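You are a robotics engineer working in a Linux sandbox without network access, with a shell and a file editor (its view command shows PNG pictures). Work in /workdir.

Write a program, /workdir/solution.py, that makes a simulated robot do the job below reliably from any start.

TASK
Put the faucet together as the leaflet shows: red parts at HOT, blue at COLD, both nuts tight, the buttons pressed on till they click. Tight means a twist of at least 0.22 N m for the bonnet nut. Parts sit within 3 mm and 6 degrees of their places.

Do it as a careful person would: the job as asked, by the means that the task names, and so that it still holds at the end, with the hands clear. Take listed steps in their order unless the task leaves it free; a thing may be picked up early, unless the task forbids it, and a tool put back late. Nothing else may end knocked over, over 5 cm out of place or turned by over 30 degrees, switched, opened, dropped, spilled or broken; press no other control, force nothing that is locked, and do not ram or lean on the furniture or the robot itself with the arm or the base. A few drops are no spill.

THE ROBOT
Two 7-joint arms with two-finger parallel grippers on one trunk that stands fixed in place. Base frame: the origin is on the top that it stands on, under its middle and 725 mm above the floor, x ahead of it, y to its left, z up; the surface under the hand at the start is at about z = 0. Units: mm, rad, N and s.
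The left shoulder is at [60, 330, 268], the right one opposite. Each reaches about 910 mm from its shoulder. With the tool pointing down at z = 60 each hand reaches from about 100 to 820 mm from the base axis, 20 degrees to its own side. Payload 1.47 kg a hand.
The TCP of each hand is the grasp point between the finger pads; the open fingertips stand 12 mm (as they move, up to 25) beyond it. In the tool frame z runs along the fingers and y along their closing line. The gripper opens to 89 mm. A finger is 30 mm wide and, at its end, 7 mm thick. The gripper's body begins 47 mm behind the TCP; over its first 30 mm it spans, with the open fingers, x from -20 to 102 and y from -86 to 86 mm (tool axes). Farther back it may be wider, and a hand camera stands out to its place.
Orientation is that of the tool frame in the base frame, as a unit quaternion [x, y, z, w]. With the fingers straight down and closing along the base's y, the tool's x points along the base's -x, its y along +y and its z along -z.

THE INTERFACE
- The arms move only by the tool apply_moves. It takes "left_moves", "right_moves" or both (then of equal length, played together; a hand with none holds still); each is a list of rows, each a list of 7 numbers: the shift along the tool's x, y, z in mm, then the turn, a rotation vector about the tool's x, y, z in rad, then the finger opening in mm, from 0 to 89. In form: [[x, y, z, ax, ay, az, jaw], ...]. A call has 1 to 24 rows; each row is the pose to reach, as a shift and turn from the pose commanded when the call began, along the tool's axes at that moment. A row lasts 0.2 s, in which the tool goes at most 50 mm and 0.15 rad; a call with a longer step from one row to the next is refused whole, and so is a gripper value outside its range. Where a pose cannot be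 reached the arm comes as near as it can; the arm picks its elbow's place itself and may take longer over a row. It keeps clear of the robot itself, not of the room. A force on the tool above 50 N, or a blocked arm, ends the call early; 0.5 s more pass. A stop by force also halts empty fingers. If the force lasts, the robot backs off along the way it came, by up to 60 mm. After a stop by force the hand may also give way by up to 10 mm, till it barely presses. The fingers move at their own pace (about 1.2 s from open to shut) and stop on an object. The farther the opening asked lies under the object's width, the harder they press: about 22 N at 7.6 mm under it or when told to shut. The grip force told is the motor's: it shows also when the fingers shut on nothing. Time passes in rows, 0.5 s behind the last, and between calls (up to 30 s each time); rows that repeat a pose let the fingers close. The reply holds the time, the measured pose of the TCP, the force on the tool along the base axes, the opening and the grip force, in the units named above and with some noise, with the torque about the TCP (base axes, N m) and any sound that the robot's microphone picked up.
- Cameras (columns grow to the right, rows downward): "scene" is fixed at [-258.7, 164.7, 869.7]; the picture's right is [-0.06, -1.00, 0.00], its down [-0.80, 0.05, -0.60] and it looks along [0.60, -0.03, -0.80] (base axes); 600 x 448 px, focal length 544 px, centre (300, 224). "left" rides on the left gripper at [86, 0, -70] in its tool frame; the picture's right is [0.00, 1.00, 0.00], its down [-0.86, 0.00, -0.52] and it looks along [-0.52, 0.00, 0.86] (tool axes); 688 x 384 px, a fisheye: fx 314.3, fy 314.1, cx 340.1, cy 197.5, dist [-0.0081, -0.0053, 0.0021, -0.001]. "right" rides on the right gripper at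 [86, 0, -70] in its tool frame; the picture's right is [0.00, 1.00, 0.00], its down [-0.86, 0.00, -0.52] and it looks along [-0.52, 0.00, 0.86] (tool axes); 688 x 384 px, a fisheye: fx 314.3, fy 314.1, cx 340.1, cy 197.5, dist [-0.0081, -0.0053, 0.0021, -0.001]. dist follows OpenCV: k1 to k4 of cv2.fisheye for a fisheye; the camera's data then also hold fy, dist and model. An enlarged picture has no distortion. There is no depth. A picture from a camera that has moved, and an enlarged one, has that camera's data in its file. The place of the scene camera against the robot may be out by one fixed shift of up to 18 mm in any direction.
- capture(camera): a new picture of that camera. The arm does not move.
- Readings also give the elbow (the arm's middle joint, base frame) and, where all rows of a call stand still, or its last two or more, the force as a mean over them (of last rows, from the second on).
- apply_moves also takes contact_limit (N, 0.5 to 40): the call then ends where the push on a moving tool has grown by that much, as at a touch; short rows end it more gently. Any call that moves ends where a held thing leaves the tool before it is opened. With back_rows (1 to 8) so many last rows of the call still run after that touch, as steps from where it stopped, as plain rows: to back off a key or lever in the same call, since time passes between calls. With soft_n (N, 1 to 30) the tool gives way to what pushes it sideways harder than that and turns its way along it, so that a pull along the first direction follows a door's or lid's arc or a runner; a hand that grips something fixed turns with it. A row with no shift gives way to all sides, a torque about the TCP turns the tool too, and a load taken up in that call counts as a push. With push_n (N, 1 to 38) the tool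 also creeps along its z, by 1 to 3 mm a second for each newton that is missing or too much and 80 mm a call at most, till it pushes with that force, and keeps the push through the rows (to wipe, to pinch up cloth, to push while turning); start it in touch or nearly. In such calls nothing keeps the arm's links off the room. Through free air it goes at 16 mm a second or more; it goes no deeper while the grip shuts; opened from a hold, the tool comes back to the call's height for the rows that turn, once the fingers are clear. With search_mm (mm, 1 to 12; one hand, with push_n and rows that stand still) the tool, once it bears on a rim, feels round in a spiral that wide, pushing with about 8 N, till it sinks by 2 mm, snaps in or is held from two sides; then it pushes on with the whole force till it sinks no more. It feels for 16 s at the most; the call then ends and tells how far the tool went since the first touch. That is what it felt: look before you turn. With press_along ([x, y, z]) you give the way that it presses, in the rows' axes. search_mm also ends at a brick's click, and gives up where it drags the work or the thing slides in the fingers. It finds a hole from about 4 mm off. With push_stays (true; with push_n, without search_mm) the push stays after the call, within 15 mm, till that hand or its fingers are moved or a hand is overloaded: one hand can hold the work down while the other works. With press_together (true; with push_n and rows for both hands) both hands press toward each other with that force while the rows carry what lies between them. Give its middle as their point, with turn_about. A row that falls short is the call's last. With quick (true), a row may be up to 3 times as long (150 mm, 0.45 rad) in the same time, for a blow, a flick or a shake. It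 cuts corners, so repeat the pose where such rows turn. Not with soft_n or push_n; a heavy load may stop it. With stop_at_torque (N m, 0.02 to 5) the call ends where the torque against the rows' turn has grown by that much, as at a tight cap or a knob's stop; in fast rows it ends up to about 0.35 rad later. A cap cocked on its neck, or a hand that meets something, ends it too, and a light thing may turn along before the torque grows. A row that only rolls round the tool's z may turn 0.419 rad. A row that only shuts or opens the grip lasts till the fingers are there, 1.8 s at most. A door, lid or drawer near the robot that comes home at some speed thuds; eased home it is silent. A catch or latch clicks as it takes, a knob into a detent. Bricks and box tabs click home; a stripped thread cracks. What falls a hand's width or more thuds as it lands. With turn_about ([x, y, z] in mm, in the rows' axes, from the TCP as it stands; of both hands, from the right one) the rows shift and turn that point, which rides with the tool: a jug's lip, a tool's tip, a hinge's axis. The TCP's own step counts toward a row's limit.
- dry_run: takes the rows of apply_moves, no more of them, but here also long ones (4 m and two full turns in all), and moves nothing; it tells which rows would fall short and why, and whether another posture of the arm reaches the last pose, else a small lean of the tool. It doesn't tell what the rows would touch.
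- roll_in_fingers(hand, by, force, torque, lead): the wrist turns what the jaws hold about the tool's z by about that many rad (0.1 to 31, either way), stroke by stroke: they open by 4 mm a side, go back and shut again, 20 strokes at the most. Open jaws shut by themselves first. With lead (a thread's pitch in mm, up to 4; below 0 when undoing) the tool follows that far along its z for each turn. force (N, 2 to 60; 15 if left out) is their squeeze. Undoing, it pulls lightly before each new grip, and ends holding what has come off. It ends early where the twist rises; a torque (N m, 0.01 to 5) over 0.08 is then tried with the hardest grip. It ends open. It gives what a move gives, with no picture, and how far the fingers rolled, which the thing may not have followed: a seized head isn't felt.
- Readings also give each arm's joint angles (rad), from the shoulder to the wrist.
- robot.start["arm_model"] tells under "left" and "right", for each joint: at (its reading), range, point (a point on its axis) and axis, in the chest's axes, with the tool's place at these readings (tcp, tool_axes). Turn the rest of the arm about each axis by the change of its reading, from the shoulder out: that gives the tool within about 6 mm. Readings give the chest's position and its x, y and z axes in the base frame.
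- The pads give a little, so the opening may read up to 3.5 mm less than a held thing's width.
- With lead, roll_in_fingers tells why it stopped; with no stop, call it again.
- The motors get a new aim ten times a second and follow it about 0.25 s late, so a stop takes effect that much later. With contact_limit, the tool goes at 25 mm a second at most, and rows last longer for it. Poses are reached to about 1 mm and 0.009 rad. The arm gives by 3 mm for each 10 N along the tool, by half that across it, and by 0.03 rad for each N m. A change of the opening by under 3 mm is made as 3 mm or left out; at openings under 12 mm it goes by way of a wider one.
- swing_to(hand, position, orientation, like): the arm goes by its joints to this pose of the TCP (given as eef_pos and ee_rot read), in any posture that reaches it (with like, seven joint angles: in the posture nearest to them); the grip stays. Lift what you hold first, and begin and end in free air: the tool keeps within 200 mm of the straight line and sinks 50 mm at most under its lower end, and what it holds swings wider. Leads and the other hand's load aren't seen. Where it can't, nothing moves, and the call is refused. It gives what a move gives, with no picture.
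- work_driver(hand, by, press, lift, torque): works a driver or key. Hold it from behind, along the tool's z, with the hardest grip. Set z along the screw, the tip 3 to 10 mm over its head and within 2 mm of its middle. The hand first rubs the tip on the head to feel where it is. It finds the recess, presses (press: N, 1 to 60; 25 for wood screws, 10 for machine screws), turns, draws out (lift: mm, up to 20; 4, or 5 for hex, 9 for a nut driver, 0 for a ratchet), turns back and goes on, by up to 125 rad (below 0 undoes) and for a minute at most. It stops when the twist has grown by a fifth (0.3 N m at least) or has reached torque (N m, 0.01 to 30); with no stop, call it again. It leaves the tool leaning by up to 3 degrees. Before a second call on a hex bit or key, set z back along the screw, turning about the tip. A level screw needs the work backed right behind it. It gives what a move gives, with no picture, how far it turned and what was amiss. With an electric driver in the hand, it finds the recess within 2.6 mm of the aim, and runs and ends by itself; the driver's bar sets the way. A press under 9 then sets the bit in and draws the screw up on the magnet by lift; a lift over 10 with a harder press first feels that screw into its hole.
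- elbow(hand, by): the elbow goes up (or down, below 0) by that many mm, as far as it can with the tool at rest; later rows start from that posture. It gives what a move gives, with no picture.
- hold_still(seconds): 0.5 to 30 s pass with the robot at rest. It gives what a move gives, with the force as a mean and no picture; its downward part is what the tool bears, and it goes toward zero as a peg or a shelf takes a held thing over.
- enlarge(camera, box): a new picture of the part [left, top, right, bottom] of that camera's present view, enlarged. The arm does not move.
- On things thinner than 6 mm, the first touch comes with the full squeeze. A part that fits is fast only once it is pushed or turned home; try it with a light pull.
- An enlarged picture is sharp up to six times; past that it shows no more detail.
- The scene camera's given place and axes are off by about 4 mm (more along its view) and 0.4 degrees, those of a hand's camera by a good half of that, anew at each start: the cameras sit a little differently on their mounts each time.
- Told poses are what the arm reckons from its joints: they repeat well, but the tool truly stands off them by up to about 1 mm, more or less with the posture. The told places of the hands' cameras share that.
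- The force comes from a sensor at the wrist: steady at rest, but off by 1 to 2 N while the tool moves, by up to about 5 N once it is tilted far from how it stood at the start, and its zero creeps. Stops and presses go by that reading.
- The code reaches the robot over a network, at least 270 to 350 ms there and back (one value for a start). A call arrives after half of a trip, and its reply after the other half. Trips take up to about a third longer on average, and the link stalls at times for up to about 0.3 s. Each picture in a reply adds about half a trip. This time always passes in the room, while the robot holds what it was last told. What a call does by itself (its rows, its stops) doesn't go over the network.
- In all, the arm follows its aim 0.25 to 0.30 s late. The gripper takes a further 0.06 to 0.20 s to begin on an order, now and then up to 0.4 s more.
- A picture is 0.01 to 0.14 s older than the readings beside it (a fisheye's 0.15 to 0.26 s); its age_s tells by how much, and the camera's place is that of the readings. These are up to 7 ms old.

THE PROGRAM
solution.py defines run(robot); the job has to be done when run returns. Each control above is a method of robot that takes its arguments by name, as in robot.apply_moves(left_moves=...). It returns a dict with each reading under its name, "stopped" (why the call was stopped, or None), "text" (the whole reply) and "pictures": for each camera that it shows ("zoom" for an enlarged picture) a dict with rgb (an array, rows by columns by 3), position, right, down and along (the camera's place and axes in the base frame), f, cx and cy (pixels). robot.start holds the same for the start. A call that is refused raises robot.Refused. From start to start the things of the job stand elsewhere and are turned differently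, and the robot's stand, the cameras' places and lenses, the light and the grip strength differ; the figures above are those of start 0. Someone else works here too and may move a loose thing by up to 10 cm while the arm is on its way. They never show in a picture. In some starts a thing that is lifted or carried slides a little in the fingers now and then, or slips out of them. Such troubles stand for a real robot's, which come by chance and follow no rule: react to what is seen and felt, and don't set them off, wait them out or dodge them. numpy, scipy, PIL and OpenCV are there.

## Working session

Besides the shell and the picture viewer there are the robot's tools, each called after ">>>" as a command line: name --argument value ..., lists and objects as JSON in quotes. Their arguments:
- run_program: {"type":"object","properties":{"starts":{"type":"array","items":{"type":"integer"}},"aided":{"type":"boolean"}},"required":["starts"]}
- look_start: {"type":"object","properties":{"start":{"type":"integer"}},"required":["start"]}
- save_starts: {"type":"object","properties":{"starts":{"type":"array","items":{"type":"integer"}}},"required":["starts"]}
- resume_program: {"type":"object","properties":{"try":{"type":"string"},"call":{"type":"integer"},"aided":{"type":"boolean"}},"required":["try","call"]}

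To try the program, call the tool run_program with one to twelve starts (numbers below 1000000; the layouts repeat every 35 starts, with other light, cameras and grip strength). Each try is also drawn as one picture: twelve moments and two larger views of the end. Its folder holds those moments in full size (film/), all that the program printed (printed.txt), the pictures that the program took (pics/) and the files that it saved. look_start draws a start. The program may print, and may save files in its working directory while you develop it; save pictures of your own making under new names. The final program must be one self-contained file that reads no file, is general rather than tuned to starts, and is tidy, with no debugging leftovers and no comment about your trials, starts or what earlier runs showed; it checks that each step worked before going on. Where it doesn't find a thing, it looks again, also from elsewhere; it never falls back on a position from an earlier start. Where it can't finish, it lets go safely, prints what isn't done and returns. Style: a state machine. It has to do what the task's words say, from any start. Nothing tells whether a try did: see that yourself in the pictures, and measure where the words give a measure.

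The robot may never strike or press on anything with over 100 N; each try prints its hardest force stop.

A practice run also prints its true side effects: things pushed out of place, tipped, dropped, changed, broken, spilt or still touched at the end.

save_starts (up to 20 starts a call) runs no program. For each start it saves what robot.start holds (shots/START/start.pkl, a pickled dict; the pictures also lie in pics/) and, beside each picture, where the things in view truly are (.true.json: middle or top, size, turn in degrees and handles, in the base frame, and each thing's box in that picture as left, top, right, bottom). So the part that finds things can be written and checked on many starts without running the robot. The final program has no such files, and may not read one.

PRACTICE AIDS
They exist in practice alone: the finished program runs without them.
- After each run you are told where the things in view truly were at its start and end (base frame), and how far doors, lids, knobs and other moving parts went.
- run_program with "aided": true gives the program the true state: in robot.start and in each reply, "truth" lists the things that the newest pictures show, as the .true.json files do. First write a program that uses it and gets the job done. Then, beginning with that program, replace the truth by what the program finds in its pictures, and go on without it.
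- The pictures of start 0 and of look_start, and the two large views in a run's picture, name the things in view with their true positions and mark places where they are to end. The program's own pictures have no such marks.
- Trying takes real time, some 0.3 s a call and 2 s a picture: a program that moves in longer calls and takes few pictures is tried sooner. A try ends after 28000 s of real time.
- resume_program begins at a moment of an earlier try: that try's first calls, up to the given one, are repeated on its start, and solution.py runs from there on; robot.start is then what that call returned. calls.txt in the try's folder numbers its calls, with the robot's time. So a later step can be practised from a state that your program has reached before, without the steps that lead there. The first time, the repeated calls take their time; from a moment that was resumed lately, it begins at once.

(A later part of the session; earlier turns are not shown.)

```bash
cd /workdir/dev; cat p1_geom.py p2_kin.py
```

```text
import contextlib
import copy
import functools
import heapq
import itertools
import math

import cv2
import numpy as np
from scipy import ndimage
from scipy.optimize import least_squares
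from scipy.spatial.transform import Rotation

# --------------------------------------------------------------------------
# Sizes of the things (mm). The faucet's frame lies between its seats, x along the spout.
# --------------------------------------------------------------------------

BOARD_TOP, BOARD_HALF, BOARD_MIDDLE = 40.0, (75.0, 115.0), (25.0, 0.0)
LABEL_AHEAD, LABEL_HALF = 52.0, (12.0, 26.0)
SEAT_OFFSET, SEAT_TOP, SEAT_BORE = 50.8, 80.2, 10.5
ROD_BEHIND, TUBE_TOP = -17.0, 92.0
THREAD_LEAD = 1.5
BLOCK_TOP, BLOCK_HALF, BLOCK_HOLE, BLOCK_ROD = 24.0, (70.0, 55.0), (40.0, -27.0), (0.0, 30.0)
LEAFLET_HALF, LEAFLET_TOP, LEAFLET_LEAN = (96.5, 210.0), 265.0, 134.0

# --------------------------------------------------------------------------
# Geometry (mm and rad; base frame unless told otherwise)
# --------------------------------------------------------------------------

UP = np.array([0.0, 0.0, 1.0])
QUARTER = math.pi / 2


def wrap(angle, period=2 * math.pi):
    return (angle + period / 2) % period - period / 2


def turn(vector):
    """The rotation matrix of a rotation vector."""
    return cv2.Rodrigues(np.asarray(vector, float))[0]


def rotvec(matrix):
    return Rotation.from_matrix(matrix).as_rotvec()


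def spin(angle):
    return turn([0.0, 0.0, angle])


def heading(angle):
    return np.array([math.cos(angle), math.sin(angle), 0.0])


def bearing(vector):
    return math.atan2(vector[1], vector[0])


def unit(vector):
    return vector / np.linalg.norm(vector, axis=-1, keepdims=True)


def at_height(point, z):
    return np.array([point[0], point[1], z], float)


def apart(a, b):
    """The level distance between two points."""
    return math.hypot(a[0] - b[0], a[1] - b[1])


def pointing_down(yaw, pitch=0.0):
    """Tool axes with the camera's side toward yaw; pitch swings the tips that way."""
    return spin(yaw) @ np.diag([1.0, -1.0, -1.0]) @ turn([0.0, pitch, 0.0])


def yaw_of(axes):
    return bearing(axes[:, 1]) + QUARTER


def circle(radius, z, angles):
    angles = np.asarray(angles, float)
    return np.column_stack([radius * np.cos(angles), radius * np.sin(angles),
                            np.full(len(angles), float(z))])


def around(count):
    return np.arange(count) * 2 * math.pi / count


class Pose:
    """A place and a set of axes (the columns of a matrix)."""

    def __init__(self, origin, axes):
        self.origin, self.axes = np.array(origin, float), np.array(axes, float)

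    def world(self, points):
        return self.origin + np.asarray(points, float) @ self.axes.T

    def local(self, points):
        return (np.asarray(points, float) - self.origin) @ self.axes

    def carrying(self, inner):
        return Pose(self.world(inner.origin), self.axes @ inner.axes)

    def inverse(self):
        return Pose(-self.origin @ self.axes, self.axes.T)

    def moved(self, shift):
        return Pose(self.origin + shift, self.axes)

    def turned(self, vector, about):
        rotation = turn(vector)
        return Pose(about + rotation @ (self.origin - about), rotation @ self.axes)

    def tilt(self):
        return math.acos(np.clip(self.axes[2, 2], -1, 1))


class Frame(Pose):
    """The place and yaw of a thing that stands level."""

    def __init__(self, origin, yaw):
        super().__init__(origin, spin(yaw))
        self.yaw = float(yaw)

    def local_grid(self):
        x, y = np.meshgrid(GRID_X - self.origin[0], GRID_Y - self.origin[1], indexing="ij")
        return x * self.axes[0, 0] + y * self.axes[1, 0], x * self.axes[0, 1] + y * self.axes[1, 1]


class View:
    """A picture with its camera's pose and lens."""

    def __init__(self, picture, position=None, axes=None):
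        self.rgb = np.asarray(picture["rgb"])
        self.position = np.array(picture["position"] if position is None else position, float)
        self.axes = camera_axes(picture) if axes is None else axes
        self.focal = np.array([picture["f"], picture.get("fy", picture["f"])], float)
        self.centre = np.array([picture["cx"], picture["cy"]], float) - 0.5
        self.bend = picture["dist"] if picture.get("model") == "fisheye" else None
        self.size = np.array(self.rgb.shape[1::-1])

    def reduced(self, factor):
        small = copy.copy(self)
        small.size = self.size // factor
        small.rgb = cv2.resize(self.rgb, tuple(small.size.tolist()), interpolation=cv2.INTER_AREA)
        small.focal, small.centre = self.focal / factor, (self.centre + 0.5) / factor - 0.5
        return small

    def _stretch(self, angle):
        return 1 + sum(k * angle ** (2 * i + 2) for i, k in enumerate(self.bend))

    def project(self, points):
        local = (np.asarray(points, float) - self.position) @ self.axes
        side, depth = local[..., :2], local[..., 2:]
        if self.bend is None:
            return self.centre + self.focal * side / np.maximum(depth, 1e-3)
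        radius = np.linalg.norm(side, axis=-1, keepdims=True) + 1e-9
        angle = np.arctan2(radius, depth)
        return self.centre + self.focal * side / radius * angle * self._stretch(np.minimum(angle, 1.4))

    def rays(self, pixels):
        side = (np.asarray(pixels, float) - self.centre) / self.focal
        if self.bend is None:
            depth = np.ones(side.shape[:-1] + (1,))
        else:
            radius = np.linalg.norm(side, axis=-1, keepdims=True) + 1e-9
            angle = radius
            for _ in range(4):
                angle = radius / self._stretch(angle)
            side, depth = side / radius * np.sin(angle), np.cos(angle)
        return unit(np.concatenate([side, depth], -1)) @ self.axes.T

    def on_level(self, pixels, z):
        """Where the rays of these pixels meet the level plane at height z."""
        rays = self.rays(pixels)
        return self.position + rays * (z - self.position[2]) / np.minimum(rays[..., 2:], -0.02)

    def shows(self, pixels, margin=0.0):
        return np.all((pixels >= margin) & (pixels <= self.size - 1 - margin), axis=-1)

    def scale(self, point):
        """Pixels to the mm at a point."""
        offset = np.asarray(point, float) - self.position
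        return self.focal[0] / (offset @ self.axes[:, 2] if self.bend is None else np.linalg.norm(offset))


def camera_axes(picture):
    axes = np.column_stack([picture[key] for key in ("right", "down", "along")])
    return Rotation.from_matrix(axes).as_matrix()


def sample(image, pixels):
    """The image's values at pixel positions of any shape."""
    flat = np.asarray(pixels, np.float32).reshape(-1, 2)
    count = len(flat)
    flat = np.resize(flat, (count // 1024 + 1, 1024, 2))
    values = cv2.remap(image, flat, None, cv2.INTER_LINEAR, borderMode=cv2.BORDER_REPLICATE)
    return values.reshape((-1,) + image.shape[2:])[:count].reshape(np.shape(pixels)[:-1] + image.shape[2:])


class Chain:
    """An arm's kinematics, for judging reach and posture."""

    def __init__(self, model, chest, shoulder_sign):
        self.zero = np.array(model["at"], float)
        self.limits = np.array(model["range"], float)
        self.points = np.array(model["point"], float) + chest
        self.axes = unit(np.array(model["axis"], float))
        self.tcp = np.array(model["tcp"], float) + chest
        self.tool = Rotation.from_matrix(np.array(model["tool_axes"], float).T).as_matrix()
        self.shoulder = self.points[0]
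        self.sign = shoulder_sign

    def forward(self, joints):
        """The joints' points and axes, the TCP and the tool's axes."""
        rotation, shift = np.eye(3), np.zeros(3)
        points, axes = np.empty((7, 3)), np.empty((7, 3))
        for i in range(7):
            points[i], axes[i] = rotation @ self.points[i] + shift, rotation @ self.axes[i]
            rotation = rotation @ turn(self.axes[i] * (joints[i] - self.zero[i]))
            shift = points[i] - rotation @ self.points[i]
        return points, axes, rotation @ self.tcp + shift, rotation @ self.tool

    def posture(self, position, tool, seed=None):
        """Elbow-up joint angles that reach the pose with some range to spare, or None."""
        if seed is None:
            outward = bearing(position - self.shoulder)
            seed = [-self.sign * outward, 0.0, 0.0, 2.1, 0.0, 1.0,
                    self.sign * wrap(yaw_of(tool) - outward)]
        joints = np.array(seed, float)
        free = [0, 1, 3, 4, 5, 6]
        for _ in range(40):
            points, axes, tcp, now = self.forward(joints)
            error = np.concatenate([position - tcp, 200 * cv2.Rodrigues(tool @ now.T)[0].ravel()])
            if np.abs(error).max() < 0.3:
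                break
            jacobian = np.hstack([np.cross(axes, tcp - points), 200 * axes])[free].T
            step = jacobian.T @ np.linalg.solve(jacobian @ jacobian.T + 25 * np.eye(6), error)
            joints[free] += step * min(1.0, 0.4 / np.abs(step).max())
        else:
            return None
        spare = np.minimum(joints - self.limits[:, 0], self.limits[:, 1] - joints)
        return joints if spare.min() > 0.06 and spare[6] > 0.2 and joints[3] > 0.62 else None
```

```bash
cd /workdir/dev; cat p4_parts.py
```

```text
# --------------------------------------------------------------------------
# The parts' shapes. A part's frame has its origin in the middle of its foot and z along its axis.
# --------------------------------------------------------------------------

def lathe(*profile, sides=28):
    """Points of a convex body of revolution, from (radius, z) pairs."""
    return np.vstack([circle(radius, z, around(sides)) for radius, z in profile])


def cuboid(low, high):
    return np.array([[x, y, z] for x in (low[0], high[0]) for y in (low[1], high[1])
                     for z in (low[2], high[2])], float)


def square(half, z):
    return circle(half * math.sqrt(2), z, around(4) + QUARTER / 2)


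def handle_arms():
    level = turn([0.0, QUARTER, 0.0])
    pieces = (lathe((4.8, 9), (4.8, 17), sides=12), lathe((4.8, 17), (6.9, 21), (6.9, 25.2), (3.4, 28), sides=12))
    return [("white", (piece @ level.T + 15.0 * UP) @ spin(yaw).T) for yaw in around(4) for piece in pieces]


class Shape:
    """Convex pieces as (colour, points), and flat faces as (colour, points, 1 or -1 for the side that shows).

    Rests are the ways in which it can lie, as (tilt, turn about its own axis); period is the
    turn after which it looks the same, 0 if it is round."""

    def __init__(self, pieces, faces=(), rests=(), period=0.0):
        self.pieces, self.faces, self.period = pieces, faces, period
        self.rests = [(0.0, 0.0)] + [tuple(np.radians(rest)) for rest in rests]
        self.points = np.vstack([points for _, points in pieces])
        self.height = self.points[:, 2].max()
        self.radius = np.hypot(self.points[:, 0], self.points[:, 1]).max()
        self.middle = self.height / 2 * UP
        self.size = np.linalg.norm(self.points - self.middle, axis=1).max()

    def resting(self, axes, place):
        """Its pose with these axes and its middle over the place, on the level of that place."""
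        offset = axes @ self.middle
        return Pose(place - at_height(offset, (self.points @ axes[2]).min()), axes)


ROD_PIECES = [("metal", lathe((2.1, 0), (2.1, 62), sides=12)),
              ("metal", lathe((2.1, 62), (6.8, 66.5), (6.9, 76.5), (4.6, 80)))]
SHAPES = {
    "cartridge": Shape(
        [("white", lathe((9.0, 0), (10.0, 1.5), (10.0, 20.5))),
         ("white", lathe((10.0, 20.5), (10.0, 24))),
         ("paint", cuboid((-2.5, 10, 20.5), (2.5, 13.7, 24))),
         ("paint", cuboid((-2.5, -13.7, 20.5), (2.5, -10, 24))),
         ("paint", lathe((13.9, 24), (13.9, 26.5))),
         ("paint", lathe((9.6, 26.5), (9.6, 38.5), (8.6, 39.5))),
         ("brass", np.vstack([square(4, 39.5), square(4, 66.5), square(3, 69)]))],
        [("brass", square(3, 69), 1)],
        [(102, 0), (102, 90), (81, 0), (81, 90)], math.pi),
    "nut": Shape(
        [("brass", lathe((19.3, 0), (19.2, 11.5), (19.0, 14.3)))],
        [("brass", lathe((18.7, 14.4)), 1), ("hole", lathe((10.5, 14.4)), 1), ("any", lathe((16.0, 0)), -1)],
        [(180, 0), (90, 0)]),
    "handle": Shape(
        [("white", lathe((12.0, 0), (11.9, 23.5), (11.3, 24)))] + handle_arms(),
        [("hole", square(4.3, 24), 1), ("hole", square(4.3, 0), -1)],
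        [(180, 0), (51, 45)], QUARTER),
    "button": Shape(
        [("paint", lathe((9.4, 0), (9.3, 9.8), (7.3, 12.3)))],
        [("any", lathe((5.5, 12.3)), 1)],
        [(180, 0), (90, 0)]),
    "rod": Shape(ROD_PIECES, rests=[(86, 0)]),
    "rod in sleeve": Shape([("brass", lathe((6.0, 19), (6.0, 35)))] + [("metal", lathe((2.1, 35), (2.1, 62)))] + ROD_PIECES[1:]),
}


# --------------------------------------------------------------------------
# Fitting a shape to an enlarged picture: first by its areas of colour, then by its edges
# --------------------------------------------------------------------------

def fill_hull(canvas, pixels, value):
    hull = cv2.convexHull(np.round(np.clip(pixels, -2000, 4000) * 16).astype(np.int32))
    cv2.fillConvexPoly(canvas, hull, value, cv2.LINE_8, 4)


def render(shape, pose, view):
    """The pieces and faces that show, from far to near, and a picture of their numbers (from 1)."""
    eye = pose.local(view.position)

    def depth(piece):
        middle = piece[1].mean(0)
        return round(abs(middle[2] - eye[2]), 1), np.linalg.norm(middle - eye)

    layers = sorted(shape.pieces, key=depth, reverse=True)
    layers += [(colour, points) for colour, points, side in shape.faces if side * (eye[2] - points[0, 2]) > 0]
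    canvas = np.zeros(view.rgb.shape[:2], np.uint8)
    for number, (_, points) in enumerate(layers, 1):
        fill_hull(canvas, view.project(pose.world(points)), number)
    return layers, canvas


def ramp(values, middle, width):
    return np.clip((values - middle) / width, -1, 1)


def evidence(view, paint, hidden):
    """For each colour of the shapes, how much each pixel speaks for it (1) or against it (-1)."""
    colours = Colours(view, table_grey(view.rgb[~hidden]))
    red, green, blue = cv2.split(colours.level)
    value = colours.value
    warmth = (red - blue) / (red + 0.15)
    glare = np.minimum(ramp(value, 2.4, 0.4), ramp(green - blue, 0.2 * value, 0.1))
    white = np.minimum(np.maximum(ramp(value, 1.3, 0.3), -0.6), -ramp(colours.chroma, 0.33, 0.1))
    brass = np.maximum(np.minimum(ramp(warmth, 0.42, 0.12), ramp(green - blue, 0.2 * (red - blue), 0.05)), glare)
    tint = (red - 1.3 * np.maximum(green, blue)) / (red + 0.15) if paint == "red" else (
        (blue - 0.5 * (red + green)) / (blue + 0.15) - 0.1)
    maps = {"white": white, "brass": brass, "paint": ramp(tint, 0.15, 0.1), "hole": -0.5 * np.maximum(white, brass),
            "metal": 0.5 * ramp(np.abs(np.log(value + 0.05)), 0.3, 0.15), "any": np.full_like(value, 0.3)}
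    return {name: np.where(hidden & (value < 0.5), 0, chart).astype(np.float32) for name, chart in maps.items()}


def match_areas(shape, pose, view, maps, normal, reach):
    """The best score and pose when the part slides by up to reach in the plane with that normal."""
    middle = pose.world(shape.middle)
    layers, canvas = render(shape, pose, view)
    left, top, width, height = cv2.boundingRect(canvas)
    if width == 0:
        return -np.inf, pose
    names = np.array([""] + [colour for colour, _ in layers])[canvas[top:top + height, left:left + width]]
    pad = max(1, int(reach * view.scale(middle)))
    score = 0.0
    for colour in {colour for colour, _ in layers}:
        area = np.pad(maps[colour], pad)[top:top + height + 2 * pad, left:left + width + 2 * pad]
        score = score + cv2.matchTemplate(area, (names == colour).astype(np.float32), cv2.TM_CCORR)
    row, column = np.unravel_index(np.argmax(score), score.shape)
    ray = view.rays(view.project(middle) + [column - pad, row - pad])
    found = view.position + ray * ((middle - view.position) @ normal) / (ray @ normal)
    return score[row, column] / view.scale(middle) ** 2, pose.moved(found - middle)


def area_quality(shape, pose, view, maps):
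    """How well the colours fill the part's outline, and whether they end there (both at most 1)."""
    layers, canvas = render(shape, pose, view)
    names = np.array([""] + [colour for colour, _ in layers])[canvas]
    colours = {colour for colour, _ in shape.pieces}
    inside = np.concatenate([maps[colour][names == colour] for colour in colours])
    gap = cv2.distanceTransform((canvas == 0).astype(np.uint8), cv2.DIST_L2, 3) / view.scale(pose.origin)
    around_it = np.max([maps[colour] for colour in colours], 0)[(gap > 1.5) & (gap < 5)]
    if not len(inside) or not len(around_it):
        return -1.0, -1.0
    return inside.sum() / (np.abs(inside).sum() + 0.1 * len(inside)), 1 - 2 * np.mean(around_it > 0.3)


def outline(shape, pose, view):
    """Points on the part's visible edges, with the edges' outward normals in the picture."""
    layers, canvas = render(shape, pose, view)
    names = np.array([""] + [colour for colour, _ in layers])
    spacing = max(3.0, 0.7 * view.scale(pose.origin))
    found, normals = [], []
    for number, (colour, points) in enumerate(layers, 1):
        world = pose.world(points)
        pixels = view.project(world)
        corners = cv2.convexHull(pixels.astype(np.float32), returnPoints=False).ravel()
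        ring = np.append(corners, corners[0])
        length = np.append(0, np.cumsum(np.linalg.norm(np.diff(pixels[ring], axis=0), axis=1)))
        marks = np.arange(spacing / 2, length[-1], spacing)
        if colour == "any" and points[0, 2] > 0 or not len(marks):
            continue
        side = np.searchsorted(length, marks) - 1
        share = ((marks - length[side]) / (length[side + 1] - length[side]))[:, None]
        spots = world[ring[side]] * (1 - share) + world[ring[side + 1]] * share
        outward = unit((pixels[ring[side + 1]] - pixels[ring[side]])[:, ::-1] * [1, -1])
        at = view.project(spots)
        within_it, beyond = (canvas[tuple(np.clip(np.round(at + step * outward), 0, view.size - 1).astype(int).T[::-1])]
                             for step in (-2, 2))
        shows = view.shows(at, 8) & (within_it == number) & (beyond < number)
        if number <= len(shape.pieces):
            shows &= names[beyond] != colour
        found.append(spots[shows])
        normals.append(outward[shows])
    return np.vstack(found), np.vstack(normals)


def match_edges(shape, pose, view, freedoms, visible=None, span=2.0):
    """The pose at which the part's edges lie on the picture's, and the share of them that do.

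    Each freedom is (shift, turn about the part's middle) of the size that is to be expected."""
    image = np.log(cv2.GaussianBlur(view.rgb.astype(np.float32), (0, 0), 1.2) + 14)
    freedoms = np.array(freedoms, float)
    total, support = np.zeros(len(freedoms)), 0.0
    for reach in (span, 0.5 * span, 0.8):
        points, normals = outline(shape, pose, view)
        if visible is not None:
            keep = visible(points)
            points, normals = points[keep], normals[keep]
        if len(points) < 20:
            return pose, 0.0
        middle = pose.world(shape.middle)
        scale, pixels = view.scale(middle), view.project(points)
        steps = np.arange(-reach - 0.2, reach + 0.21, 0.1)
        profile = sample(image, pixels[:, None] + normals[:, None] * steps[:, None] * scale)
        slope = np.linalg.norm(profile[:, 4:] - profile[:, :-4], axis=2)
        peaks = np.where(slope >= ndimage.maximum_filter1d(slope, 5, axis=1), slope, 0)
        peaks[:, [0, -1]] = 0
        strength = np.clip(peaks - 0.06, 0, 0.5)
        motion = np.column_stack([
            np.sum((view.project(points + 0.01 * (free[:3] + np.cross(free[3:], points - middle))) - pixels) * normals, 1)
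            for free in freedoms]) / (0.01 * scale)
        change = np.zeros(len(freedoms))
        for blur in np.geomspace(0.6 * reach, 0.25, 14):
            pull = strength * np.exp(-0.5 * ((steps[2:-2] - (motion @ change)[:, None]) / blur) ** 2)
            weight = pull.sum(1)
            target = pull @ steps[2:-2] / (weight + 1e-9)
            trust = weight / (weight + 0.08)
            change = np.linalg.solve(motion.T @ (motion * trust[:, None]) + np.eye(len(freedoms)),
                                     motion.T @ (trust * target) - total)
        total += change
        step = change @ freedoms
        pose, support = pose.turned(step[3:], middle).moved(step[:3]), float(np.mean(weight > 0.03))
    return pose, support


class Match:
    """A shape's place in a picture, with how well its colours, its surroundings and its edges agree."""

    def __init__(self, shape, pose, support, view, maps):
        self.pose, self.support = pose, support
        self.filled, self.alone = area_quality(shape, pose, view, maps)
        self.score = self.filled + self.support + 0.5 * self.alone

    def credible(self, shape):
        return self.support > 0.45 and self.filled > 0.2 and (self.alone > 0.2 or shape.pieces[-1][0] == "metal")

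    def __str__(self):  #dev
        return "[%s tilt %.0f yaw %.1f sup %.2f fill %.2f alone %.2f]" % (self.pose.origin.round(1), math.degrees(self.pose.tilt()), math.degrees(bearing(self.pose.axes[:, 0])), self.support, self.filled, self.alone)  #dev


def freedom(shift=(0, 0, 0), rotation=(0, 0, 0)):
    return np.concatenate([shift, rotation])


def shrunk(view, paint, hidden):
    small = view.reduced(4)
    return small, evidence(small, paint, cv2.resize(hidden, tuple(small.size.tolist())) > 0)


def fit_resting(shape, paint, view, hidden, place, rests, reach):
    """The best match of a part that rests near the place, on the level of that place."""
    small, maps = shrunk(view, paint, hidden)
    matches = []
    for tilt, roll in rests:
        span = shape.period if math.sin(tilt) < 0.01 else 2 * math.pi
        yaws = np.arange(0, span + 1e-6, math.radians(15))[:-1] if span else [0.0]
        lying = turn([0.0, tilt, 0.0]) @ spin(roll)
        trials = [match_areas(shape, shape.resting(spin(yaw) @ lying, place), small, maps, UP, reach) for yaw in yaws]
        pose = max(trials, key=lambda trial: trial[0])[1]
        trials = [match_areas(shape, pose.turned(change * UP, pose.world(shape.middle)), small, maps, UP, 4)
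                  for change in (np.radians([-10, -5, 0, 5, 10]) if span else [0.0])]
        matches.append((*max(trials, key=lambda trial: trial[0]), bool(span)))
    best = max(area for area, _, _ in matches)
    results = []
    for area, pose, turns in matches:
        if area >= best - 0.25 * abs(best):
            free = [freedom((2, 0, 0)), freedom((0, 2, 0)), freedom(rotation=(0, 0, 0.2 * turns))]
            pose, support = match_edges(shape, pose, view, free, lambda points: sample(hidden, view.project(points)) == 0)
            results.append(Match(shape, pose, support, small, maps))
    return max(results, key=lambda match: match.score)


def fit_gripped(shape, view, hidden, tool, width, pose, freedoms=None):
    """As match_edges, for a part between the pads; unless told otherwise it may only be off across them."""
    across, closing, _ = tool.axes.T
    freedoms = [*(freedoms or [freedom(1.5 * across)]), freedom(0.6 * closing),
                freedom(rotation=0.05 * (shape.period == QUARTER) * pose.axes[:, 2])]

    def visible(points):
        return (np.abs(tool.local(points)[:, 1]) < width / 2 - 0.5) | (sample(hidden, view.project(points)) == 0)

    return match_edges(shape, pose, view, freedoms, visible)


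def fit_carried(shape, paint, view, hidden, tool, width, former, pivot):
    """The pose of a part that may have sagged, or slid any way, from its former pose between the pads."""
    across, closing, along = tool.axes.T
    steady, support = fit_gripped(shape, view, hidden, tool, width, former)
    note("steady", support, (steady.origin - former.origin) @ tool.axes)  #dev
    if support > 0.6 and np.linalg.norm(steady.origin - former.origin) < 0.8:
        return steady
    small, maps = shrunk(view, paint, hidden)
    options = [(Match(shape, steady, support, small, maps), 0.1)]
    tilting = freedom(np.cross(0.1 * closing, former.world(shape.middle) - pivot), 0.1 * closing)
    starts = [former.turned(tilt * closing, pivot).moved(-depth * UP)
              for tilt in np.radians(np.arange(-40, 41, 4)) for depth in np.arange(-6, 17, 1.5)]
    trials = [(match_areas(shape, start, small, maps, along, 1)[0], start) for start in starts]
    for _, start in [(0, former), *sorted(trials, key=lambda trial: -trial[0])[:4]]:
        fit = fit_gripped(shape, view, hidden, tool, width, start, [freedom(3 * UP), tilting])
        options.append((Match(shape, *fit, small, maps), 0.0))
    trials = [match_areas(shape, start, small, maps, along, 12) for start in starts[::2]]
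    for _, start in sorted(trials, key=lambda trial: -trial[0])[:3]:
        fit = fit_gripped(shape, view, hidden, tool, width, start, [freedom(3 * across), freedom(3 * along), tilting])
        options.append((Match(shape, *fit, small, maps), 0.25))
    options = [(match.score - doubt - 0.2 * np.linalg.norm(rotvec(match.pose.axes @ former.axes.T)), match)
               for match, doubt in options if match.support > 0.55]
    for score, match in options: note("   option", score, match, (match.pose.world(former.local(pivot)) - pivot) @ tool.axes)  #dev
    return max(options, key=lambda option: option[0])[1].pose if options else former


def letter_h(right, up):
    return (np.abs(right) < 3.85) & (np.abs(up) < 4.4) & ((np.abs(right) > 1.95) | (np.abs(up) < 0.8))


def letter_c(right, up):
    ring = (np.hypot(right / 4.2, up / 4.5) < 1) & (np.hypot(right / 2.35, up / 3.0) > 1)
    return ring & (np.abs(up - 0.15) > 0.4 * right + 0.45 * np.sign(right))


def read_letter(view, top, paint):
    """The yaw from which the letter on a button's top reads upright, or None if it shows no letter."""
    def disc(radius, step):
        x, y = np.meshgrid(*[np.arange(-radius, radius + step / 2, step)] * 2)
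        return np.dstack([x, y, 0 * x])[np.hypot(x, y) <= radius]

    def standard(rows):
        return unit(rows - rows.mean(1, keepdims=True) + 1e-9)

    spots, yaws, letter = disc(6.0, 0.2), around(360), letter_h if paint == "red" else letter_c
    rgb = sample(view.rgb.astype(np.float32), view.project(top + disc(2.0, 0.2)[:, None] + spots))
    patterns = np.array([letter(spots @ heading(yaw + QUARTER), -spots @ heading(yaw)) for yaw in yaws], float)
    fits = (standard(rgb.min(-1) / (rgb.max(-1) + 8)) @ standard(patterns).T).max(0)
    note("letter", paint, fits.max(), np.degrees(yaws[np.argmax(fits)]))  #dev
    return yaws[np.argmax(fits)] if fits.max() > 0.6 else None


def find_bore(view, guess, yaw):
    """The middle of a seat's dark opening near the guess, or None."""
    rgb = cv2.GaussianBlur(view.rgb.astype(np.float32), (0, 0), 1.0)
    glow = np.sqrt(np.maximum(rgb[..., 0] - 0.5 * rgb[..., 2], 0) + 6)
    angles = around(90)
    spokes = circle(1.0, 0.0, yaw + angles[np.abs(np.sin(angles)) > 0.4])
    steps = np.arange(-11, 11.1, 0.5)
    middles = guess + np.dstack([*np.meshgrid(steps, steps), np.zeros((len(steps), len(steps)))]).reshape(-1, 3)
    inner, outer = (sample(glow, view.project(middles[:, None] + r * spokes)) for r in (SEAT_BORE - 1, SEAT_BORE + 1))
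    middle = middles[np.argmax(np.minimum(outer - inner, 4).mean(1))]
    radii = SEAT_BORE + np.arange(-1.5, 1.51, 0.1)
    for _ in range(2):
        slope = np.gradient(sample(glow, view.project(middle + spokes[:, None] * radii[:, None])), axis=1)
        peak = np.maximum(slope - 0.6 * slope.max(1, keepdims=True), 0) + 1e-9
        edge = peak @ radii / peak.sum(1)
        fit = least_squares(lambda p: spokes[:, :2] @ p[:2] + p[2] - edge, [0, 0, SEAT_BORE], loss="cauchy", f_scale=0.1)
        middle = middle + [fit.x[0], fit.x[1], 0]
    note("bore", fit.x[2], np.mean(np.abs(fit.fun) < 0.3))  #dev
    return middle if np.mean(np.abs(fit.fun) < 0.3) > 0.55 and abs(fit.x[2] - SEAT_BORE) < 0.8 else None
```

```bash
cd /workdir/dev; cat p3_survey.py p5_room.py
```

```text
# --------------------------------------------------------------------------
# Finding things in wide pictures
# --------------------------------------------------------------------------

CELL = 4.0
GRID_X, GRID_Y = np.arange(-160.0, 1000.0, CELL), np.arange(-760.0, 760.0, CELL)


class Colours:
    """Masks of the job's colours in a view, judged against the grey of the table top."""

    def __init__(self, view, grey=None):
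        self.view = view
        rgb = cv2.GaussianBlur(view.rgb.astype(np.float32), (0, 0), 0.6)
        self.grey = table_grey(rgb[::4, ::4]) if grey is None else grey
        tone = self.grey.mean()
        cast = (self.grey - tone) * np.minimum(1, rgb.mean(-1, keepdims=True) / tone)
        self.level = np.maximum(rgb - cast, 0) / tone
        self.hue, self.chroma, self.value = cv2.split(cv2.cvtColor(self.level, cv2.COLOR_RGB2HSV))
        hue, chroma, value = self.hue, self.chroma, self.value
        self.red = ((hue < 14) | (hue > 335)) & (chroma > 0.42) & (value > 0.4)
        self.blue = (hue > 200) & (hue < 250) & (chroma > 0.42) & (value > 0.4)
        self.brass = (hue > 20) & (hue < 70) & (value > 0.45) & (
            (chroma > 0.55) | ((chroma > 0.25) & (hue > 45) & (value > 2)))
        self.white = (chroma < 0.25) & (value > 1.55)
        self.wood = (hue > 20) & (hue < 60) & (chroma > 0.2) & (value > 1.3)
        self.light = value > 1.55
        self.table = (chroma < 0.3) & (value < 1.55)
        self.seen = cv2.erode(cv2.dilate((value > 0.42).astype(np.uint8), np.ones((9, 9))), np.ones((17, 17))) > 0


def table_grey(rgb):
    pixels = rgb.reshape(-1, 3).astype(np.float32)
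    top, low = pixels.max(1), pixels.min(1)
    plain = pixels[(low > 24) & (top < 150) & (top - low < 0.3 * top)]
    return np.median(plain, 0).astype(np.float32) if len(plain) > 50 else np.full(3, 85, np.float32)


def plan_view(looks, mask, z, blend=np.nanmean):
    """A map of the level z: in how many of the views a mask holds there; nan where none sees."""
    points = np.dstack([*np.meshgrid(GRID_X, GRID_Y, indexing="ij"), np.full((len(GRID_X), len(GRID_Y)), z)])
    layers = []
    for look in looks:
        pixels = look.view.project(points)
        layer = sample(mask(look).astype(np.float32), pixels)
        layer[~(look.view.shows(pixels) & (sample(look.seen.astype(np.uint8), pixels) > 0))] = np.nan
        layers.append(layer)
    layers = np.array(layers)
    unseen = np.isnan(layers).all(0)
    layers[:, unseen] = 0
    return np.where(unseen, np.nan, blend(layers, axis=0))


def best_placing(terms, yaws, extent, allowed=None):
    """The score, place and yaw at which a pattern suits the maps best.

    Each term is (map, zone, weight); zone(x, y) tells which points of the thing's
    own frame belong to it."""
    steps = np.arange(-int(extent / CELL), int(extent / CELL) + 1) * CELL
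    dx, dy = np.meshgrid(steps, steps, indexing="ij")
    maps = [np.nan_to_num(chart, nan=0.4).astype(np.float32) for chart, _, _ in terms]
    best = (-np.inf, None, None)
    for yaw in yaws:
        x, y = dx * math.cos(yaw) + dy * math.sin(yaw), dy * math.cos(yaw) - dx * math.sin(yaw)
        score = 0.0
        for chart, (_, zone, weight) in zip(maps, terms):
            kernel = zone(x, y).astype(np.float32)
            score = score + weight * cv2.filter2D(chart, -1, kernel / kernel.sum(), borderType=cv2.BORDER_CONSTANT)
        if allowed is not None:
            score = np.where(allowed, score, -np.inf)
        i, j = np.unravel_index(np.argmax(score), score.shape)
        if score[i, j] > best[0]:
            best = (float(score[i, j]), np.array([GRID_X[i], GRID_Y[j], 0.0]), yaw)
    return best


def find_placing(terms, yaws, extent, allowed=None):
    step = yaws[1] - yaws[0]
    _, _, yaw = best_placing(terms, yaws, extent, allowed)
    score, place, yaw = best_placing(terms, yaw + step * np.linspace(-0.75, 0.75, 7), extent, allowed)
    return score, Frame(place, yaw)


def within(x, y, half, middle=(0.0, 0.0), grow=0.0):
    return (np.abs(x - middle[0]) < half[0] + grow) & (np.abs(y - middle[1]) < half[1] + grow)


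def near(point, radius):
    return np.hypot(GRID_X[:, None] - point[0], GRID_Y[None, :] - point[1]) < radius


def find_faucet(looks):
    """The faucet's frame and the side (1 or -1, along its y) that is labelled HOT."""
    light = plan_view(looks, lambda c: c.light, BOARD_TOP)
    labels = {colour: plan_view(looks, mask, BOARD_TOP) for colour, mask in (
        ("red", lambda c: c.light & (c.level[..., 0] > 1.2 * c.level[..., 1]) & ((c.hue < 20) | (c.hue > 320))),
        ("blue", lambda c: c.level[..., 2] > 1.08 * c.level[..., 0]))}
    seats = plan_view(looks, lambda c: c.brass, SEAT_TOP)

    def board(x, y, grow):
        return within(x, y, BOARD_HALF, BOARD_MIDDLE, grow)

    score, frame = find_placing([
        (light, lambda x, y: board(x, y, 0) & ~board(x, y, -16), 1.0),
        (light, lambda x, y: board(x, y, 16) & ~board(x, y, 0), -1.0),
        (light, lambda x, y: board(x, y, 0), 0.5),
        (seats, lambda x, y: np.abs(np.hypot(x, np.abs(y) - SEAT_OFFSET) - 13) < 4, 0.5),
    ], around(45), 175)
    if score < 1.0:
        return None
    evidence = 0.0
    for side in (1, -1):
        x, y = frame.local_grid()
        zone = within(x, y, LABEL_HALF, (LABEL_AHEAD, side * SEAT_OFFSET))
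        evidence += side * np.nansum((labels["red"] - labels["blue"])[zone])
    return frame, 1 if evidence > 0 else -1


def find_block(looks, allowed):
    light = plan_view(looks, lambda c: c.light, BLOCK_TOP)
    wood = plan_view(looks, lambda c: c.wood, BLOCK_TOP, np.nanmax)

    def block(x, y, grow):
        return within(x, y, BLOCK_HALF, grow=grow)

    score, frame = find_placing([
        (wood, lambda x, y: block(x, y, 0), 0.3),
        (light, lambda x, y: block(x, y, 0), 0.5),
        (light, lambda x, y: block(x, y, 0) & ~block(x, y, -12), 0.5),
        (light, lambda x, y: block(x, y, 14) & ~block(x, y, 0), -1.0),
        (light, lambda x, y: np.hypot(np.abs(x) - BLOCK_HOLE[0], y - BLOCK_HOLE[1]) < 9, -0.3),
    ], around(45), 110, allowed)
    return frame if score > 0.6 else None


def find_leaflet(looks, faucet):
    """The frame of the leaflet's stand; its x points the way that the page faces."""
    light = plan_view(looks, lambda c: ~c.table, 0.0, np.nanmin)
    depth, half = LEAFLET_HALF

    def front(x, y, grow):
        return within(x, y, (depth / 2, half), (depth / 2, 0), grow)

    x, y = faucet.local_grid()
    score, frame = find_placing([
        (light, lambda x, y: front(x, y, 0) & (x > depth - 20), 1.0),
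        (light, lambda x, y: front(x, y, 16) & (x > depth) & (np.abs(y) < half), -1.0),
        (light, lambda x, y: front(x, y, 0) & (np.abs(y) > half - 24), 0.5),
        (light, lambda x, y: front(x, y, 24) & (np.abs(y) > half), -0.5),
    ], faucet.yaw + np.radians(np.arange(-48, 49, 6)), 270, (x < -100) & (np.hypot(x, y) < 520))
    return frame if score > 0.6 else None


# --------------------------------------------------------------------------
# What stands in the way, and the room that the hand needs
# --------------------------------------------------------------------------

class Solid:
    """An upright box with rounded corners; its +x face may lean back by that many mm."""

    def __init__(self, frame, middle, half, top, rounding=0.0, bottom=-1000.0, lean=0.0):
        self.frame = Frame(frame.world([*middle, 0.0]), frame.yaw)
        self.half, self.top, self.rounding, self.bottom, self.lean = half, top, rounding, bottom, lean

    def corners(self):
        rim = np.clip(circle(math.sqrt(2), 0.0, around(32))[:, :2], -1, 1) * self.half
        rim = rim + circle(self.rounding, 0.0, around(32))[:, :2]
        upper = np.column_stack([np.minimum(rim[:, 0], self.half[0] + self.rounding - self.lean), rim[:, 1]])
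        return self.frame.world(np.vstack([np.column_stack([ring, np.full(32, z)])
                                           for ring, z in ((rim, max(self.bottom, 0.0)), (upper, self.top))]))


def column(place, radius, top, bottom=-1000.0):
    return Solid(Frame(at_height(place, 0), 0), (0, 0), (0, 0), top, radius, bottom)


class Room:
    def __init__(self, solids):
        self.solids = solids
        self.table = np.array([[*s.frame.origin[:2], math.cos(s.frame.yaw), math.sin(s.frame.yaw), *s.half,
                                s.rounding, s.top, s.bottom, s.lean / s.top] for s in solids], np.float32).T

    def distances(self, points):
        """From each point to the nearest solid; below 0 inside one."""
        middle_x, middle_y, cos, sin, half_x, half_y, rounding, top, bottom, lean = self.table
        x, y, z = np.asarray(points, np.float32).T[:, :, None]
        x, y = (x - middle_x) * cos + (y - middle_y) * sin, (y - middle_y) * cos - (x - middle_x) * sin
        out_x, out_y = np.maximum((x + lean * z - half_x) / np.hypot(1, lean), -x - half_x), np.abs(y) - half_y
        level = beyond(out_x, out_y) - rounding
        return beyond(level, np.maximum(z - top, bottom - z)).min(1)

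    def shade(self, view):
        """The pixels of a view that the solids cover."""
        canvas = np.zeros(view.rgb.shape[:2], np.uint8)
        for solid in self.solids:
            corners = solid.corners()
            corners = corners[unit(corners - view.position) @ view.axes[:, 2] > 0.05]
            if len(corners) > 2:
                fill_hull(canvas, view.project(corners), 1)
        return canvas > 0


def beyond(a, b):
    return np.sqrt(np.maximum(a, 0) ** 2 + np.maximum(b, 0) ** 2) + np.minimum(np.maximum(a, b), 0)


BASE = Frame((0, 0, 0), 0)
TRUNK = [column((0, 0), 52, 66), Solid(BASE, (-14, 0), (98, 30), 103, bottom=78),
         Solid(BASE, (-100, 0), (132, 0), 900, rounding=22, lean=243)]


def faucet_solids(faucet):
    solids = [Solid(faucet, (0, 0), (27, 81), 53), column(faucet.world([ROD_BEHIND, 0, 0]), 7.5, TUBE_TOP + 1)]
    solids += [Solid(faucet, (middle, 0), (half, 4), top, 6.5, bottom) for middle, half, top, bottom in (
        (4, 4, 97, 0), (23, 3, 106, 70), (48, 11, 115, 84), (86, 16, 124, 85))]
    for side in (1, -1):
        seat = faucet.world([0, side * SEAT_OFFSET, 0])
        solids += [column(seat, 21, 70), column(seat, 16, SEAT_TOP + 1)]
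    return solids


def lattice(low, high, step):
    """Points on the faces of a box."""
    points = np.stack(np.meshgrid(*[np.linspace(a, b, math.ceil((b - a) / step) + 1) for a, b in zip(low, high)]), -1)
    points = points.reshape(-1, 3)
    return points[np.any((points == low) | (points == high), axis=1)]


HAND_BODY = np.vstack([
    lattice((-20, -52, -100), (27, 52, -47), 18), lattice((-34, -55, -160), (34, 55, -100), 34),
    lattice((-54, -22, -122), (-29, 22, -82), 22), lattice((45, -24, -115), (109, 24, -50), 17),
    lathe((48, -160), (48, -210), (48, -260), sides=10)])
LINK_RADIUS = 58.0


def tip_depth(width):
    """How far the fingertips stand beyond the TCP."""
    return float(np.interp(width, (0, 8, 20, 38, 60, 89), (24.3, 24.9, 25.1, 24.2, 20.9, 12.3)))


def finger_pieces(width):
    """Both fingers as convex pieces in the tool's frame."""
    inner, tip = width / 2, tip_depth(width)
    knuckle = np.array([0.0, np.interp(width, (20, 46, 89), (61, 72, 86)), -np.interp(width, (20, 46, 89), (47, 54, 72))])
    pivot = np.array([0.0, inner + 22, tip - 42])
    link = np.vstack([np.linspace(pivot, knuckle, 5) + [x, 0, 0] for x in (-10, 10)] + [cuboid((-10, inner + 7, -47), (10, 30 + inner, -47))])
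    pieces = [lattice((-15, inner, tip - 50), (15, inner + 7, tip), 10),
              lattice((-10, inner + 7, tip - 45), (10, inner + 15, tip - 9), 12), link]
    return pieces + [piece * [1, -1, 1] for piece in pieces]


@functools.lru_cache(maxsize=64)
def hand_points(width):
    return np.vstack(finger_pieces(width) + [HAND_BODY])
```

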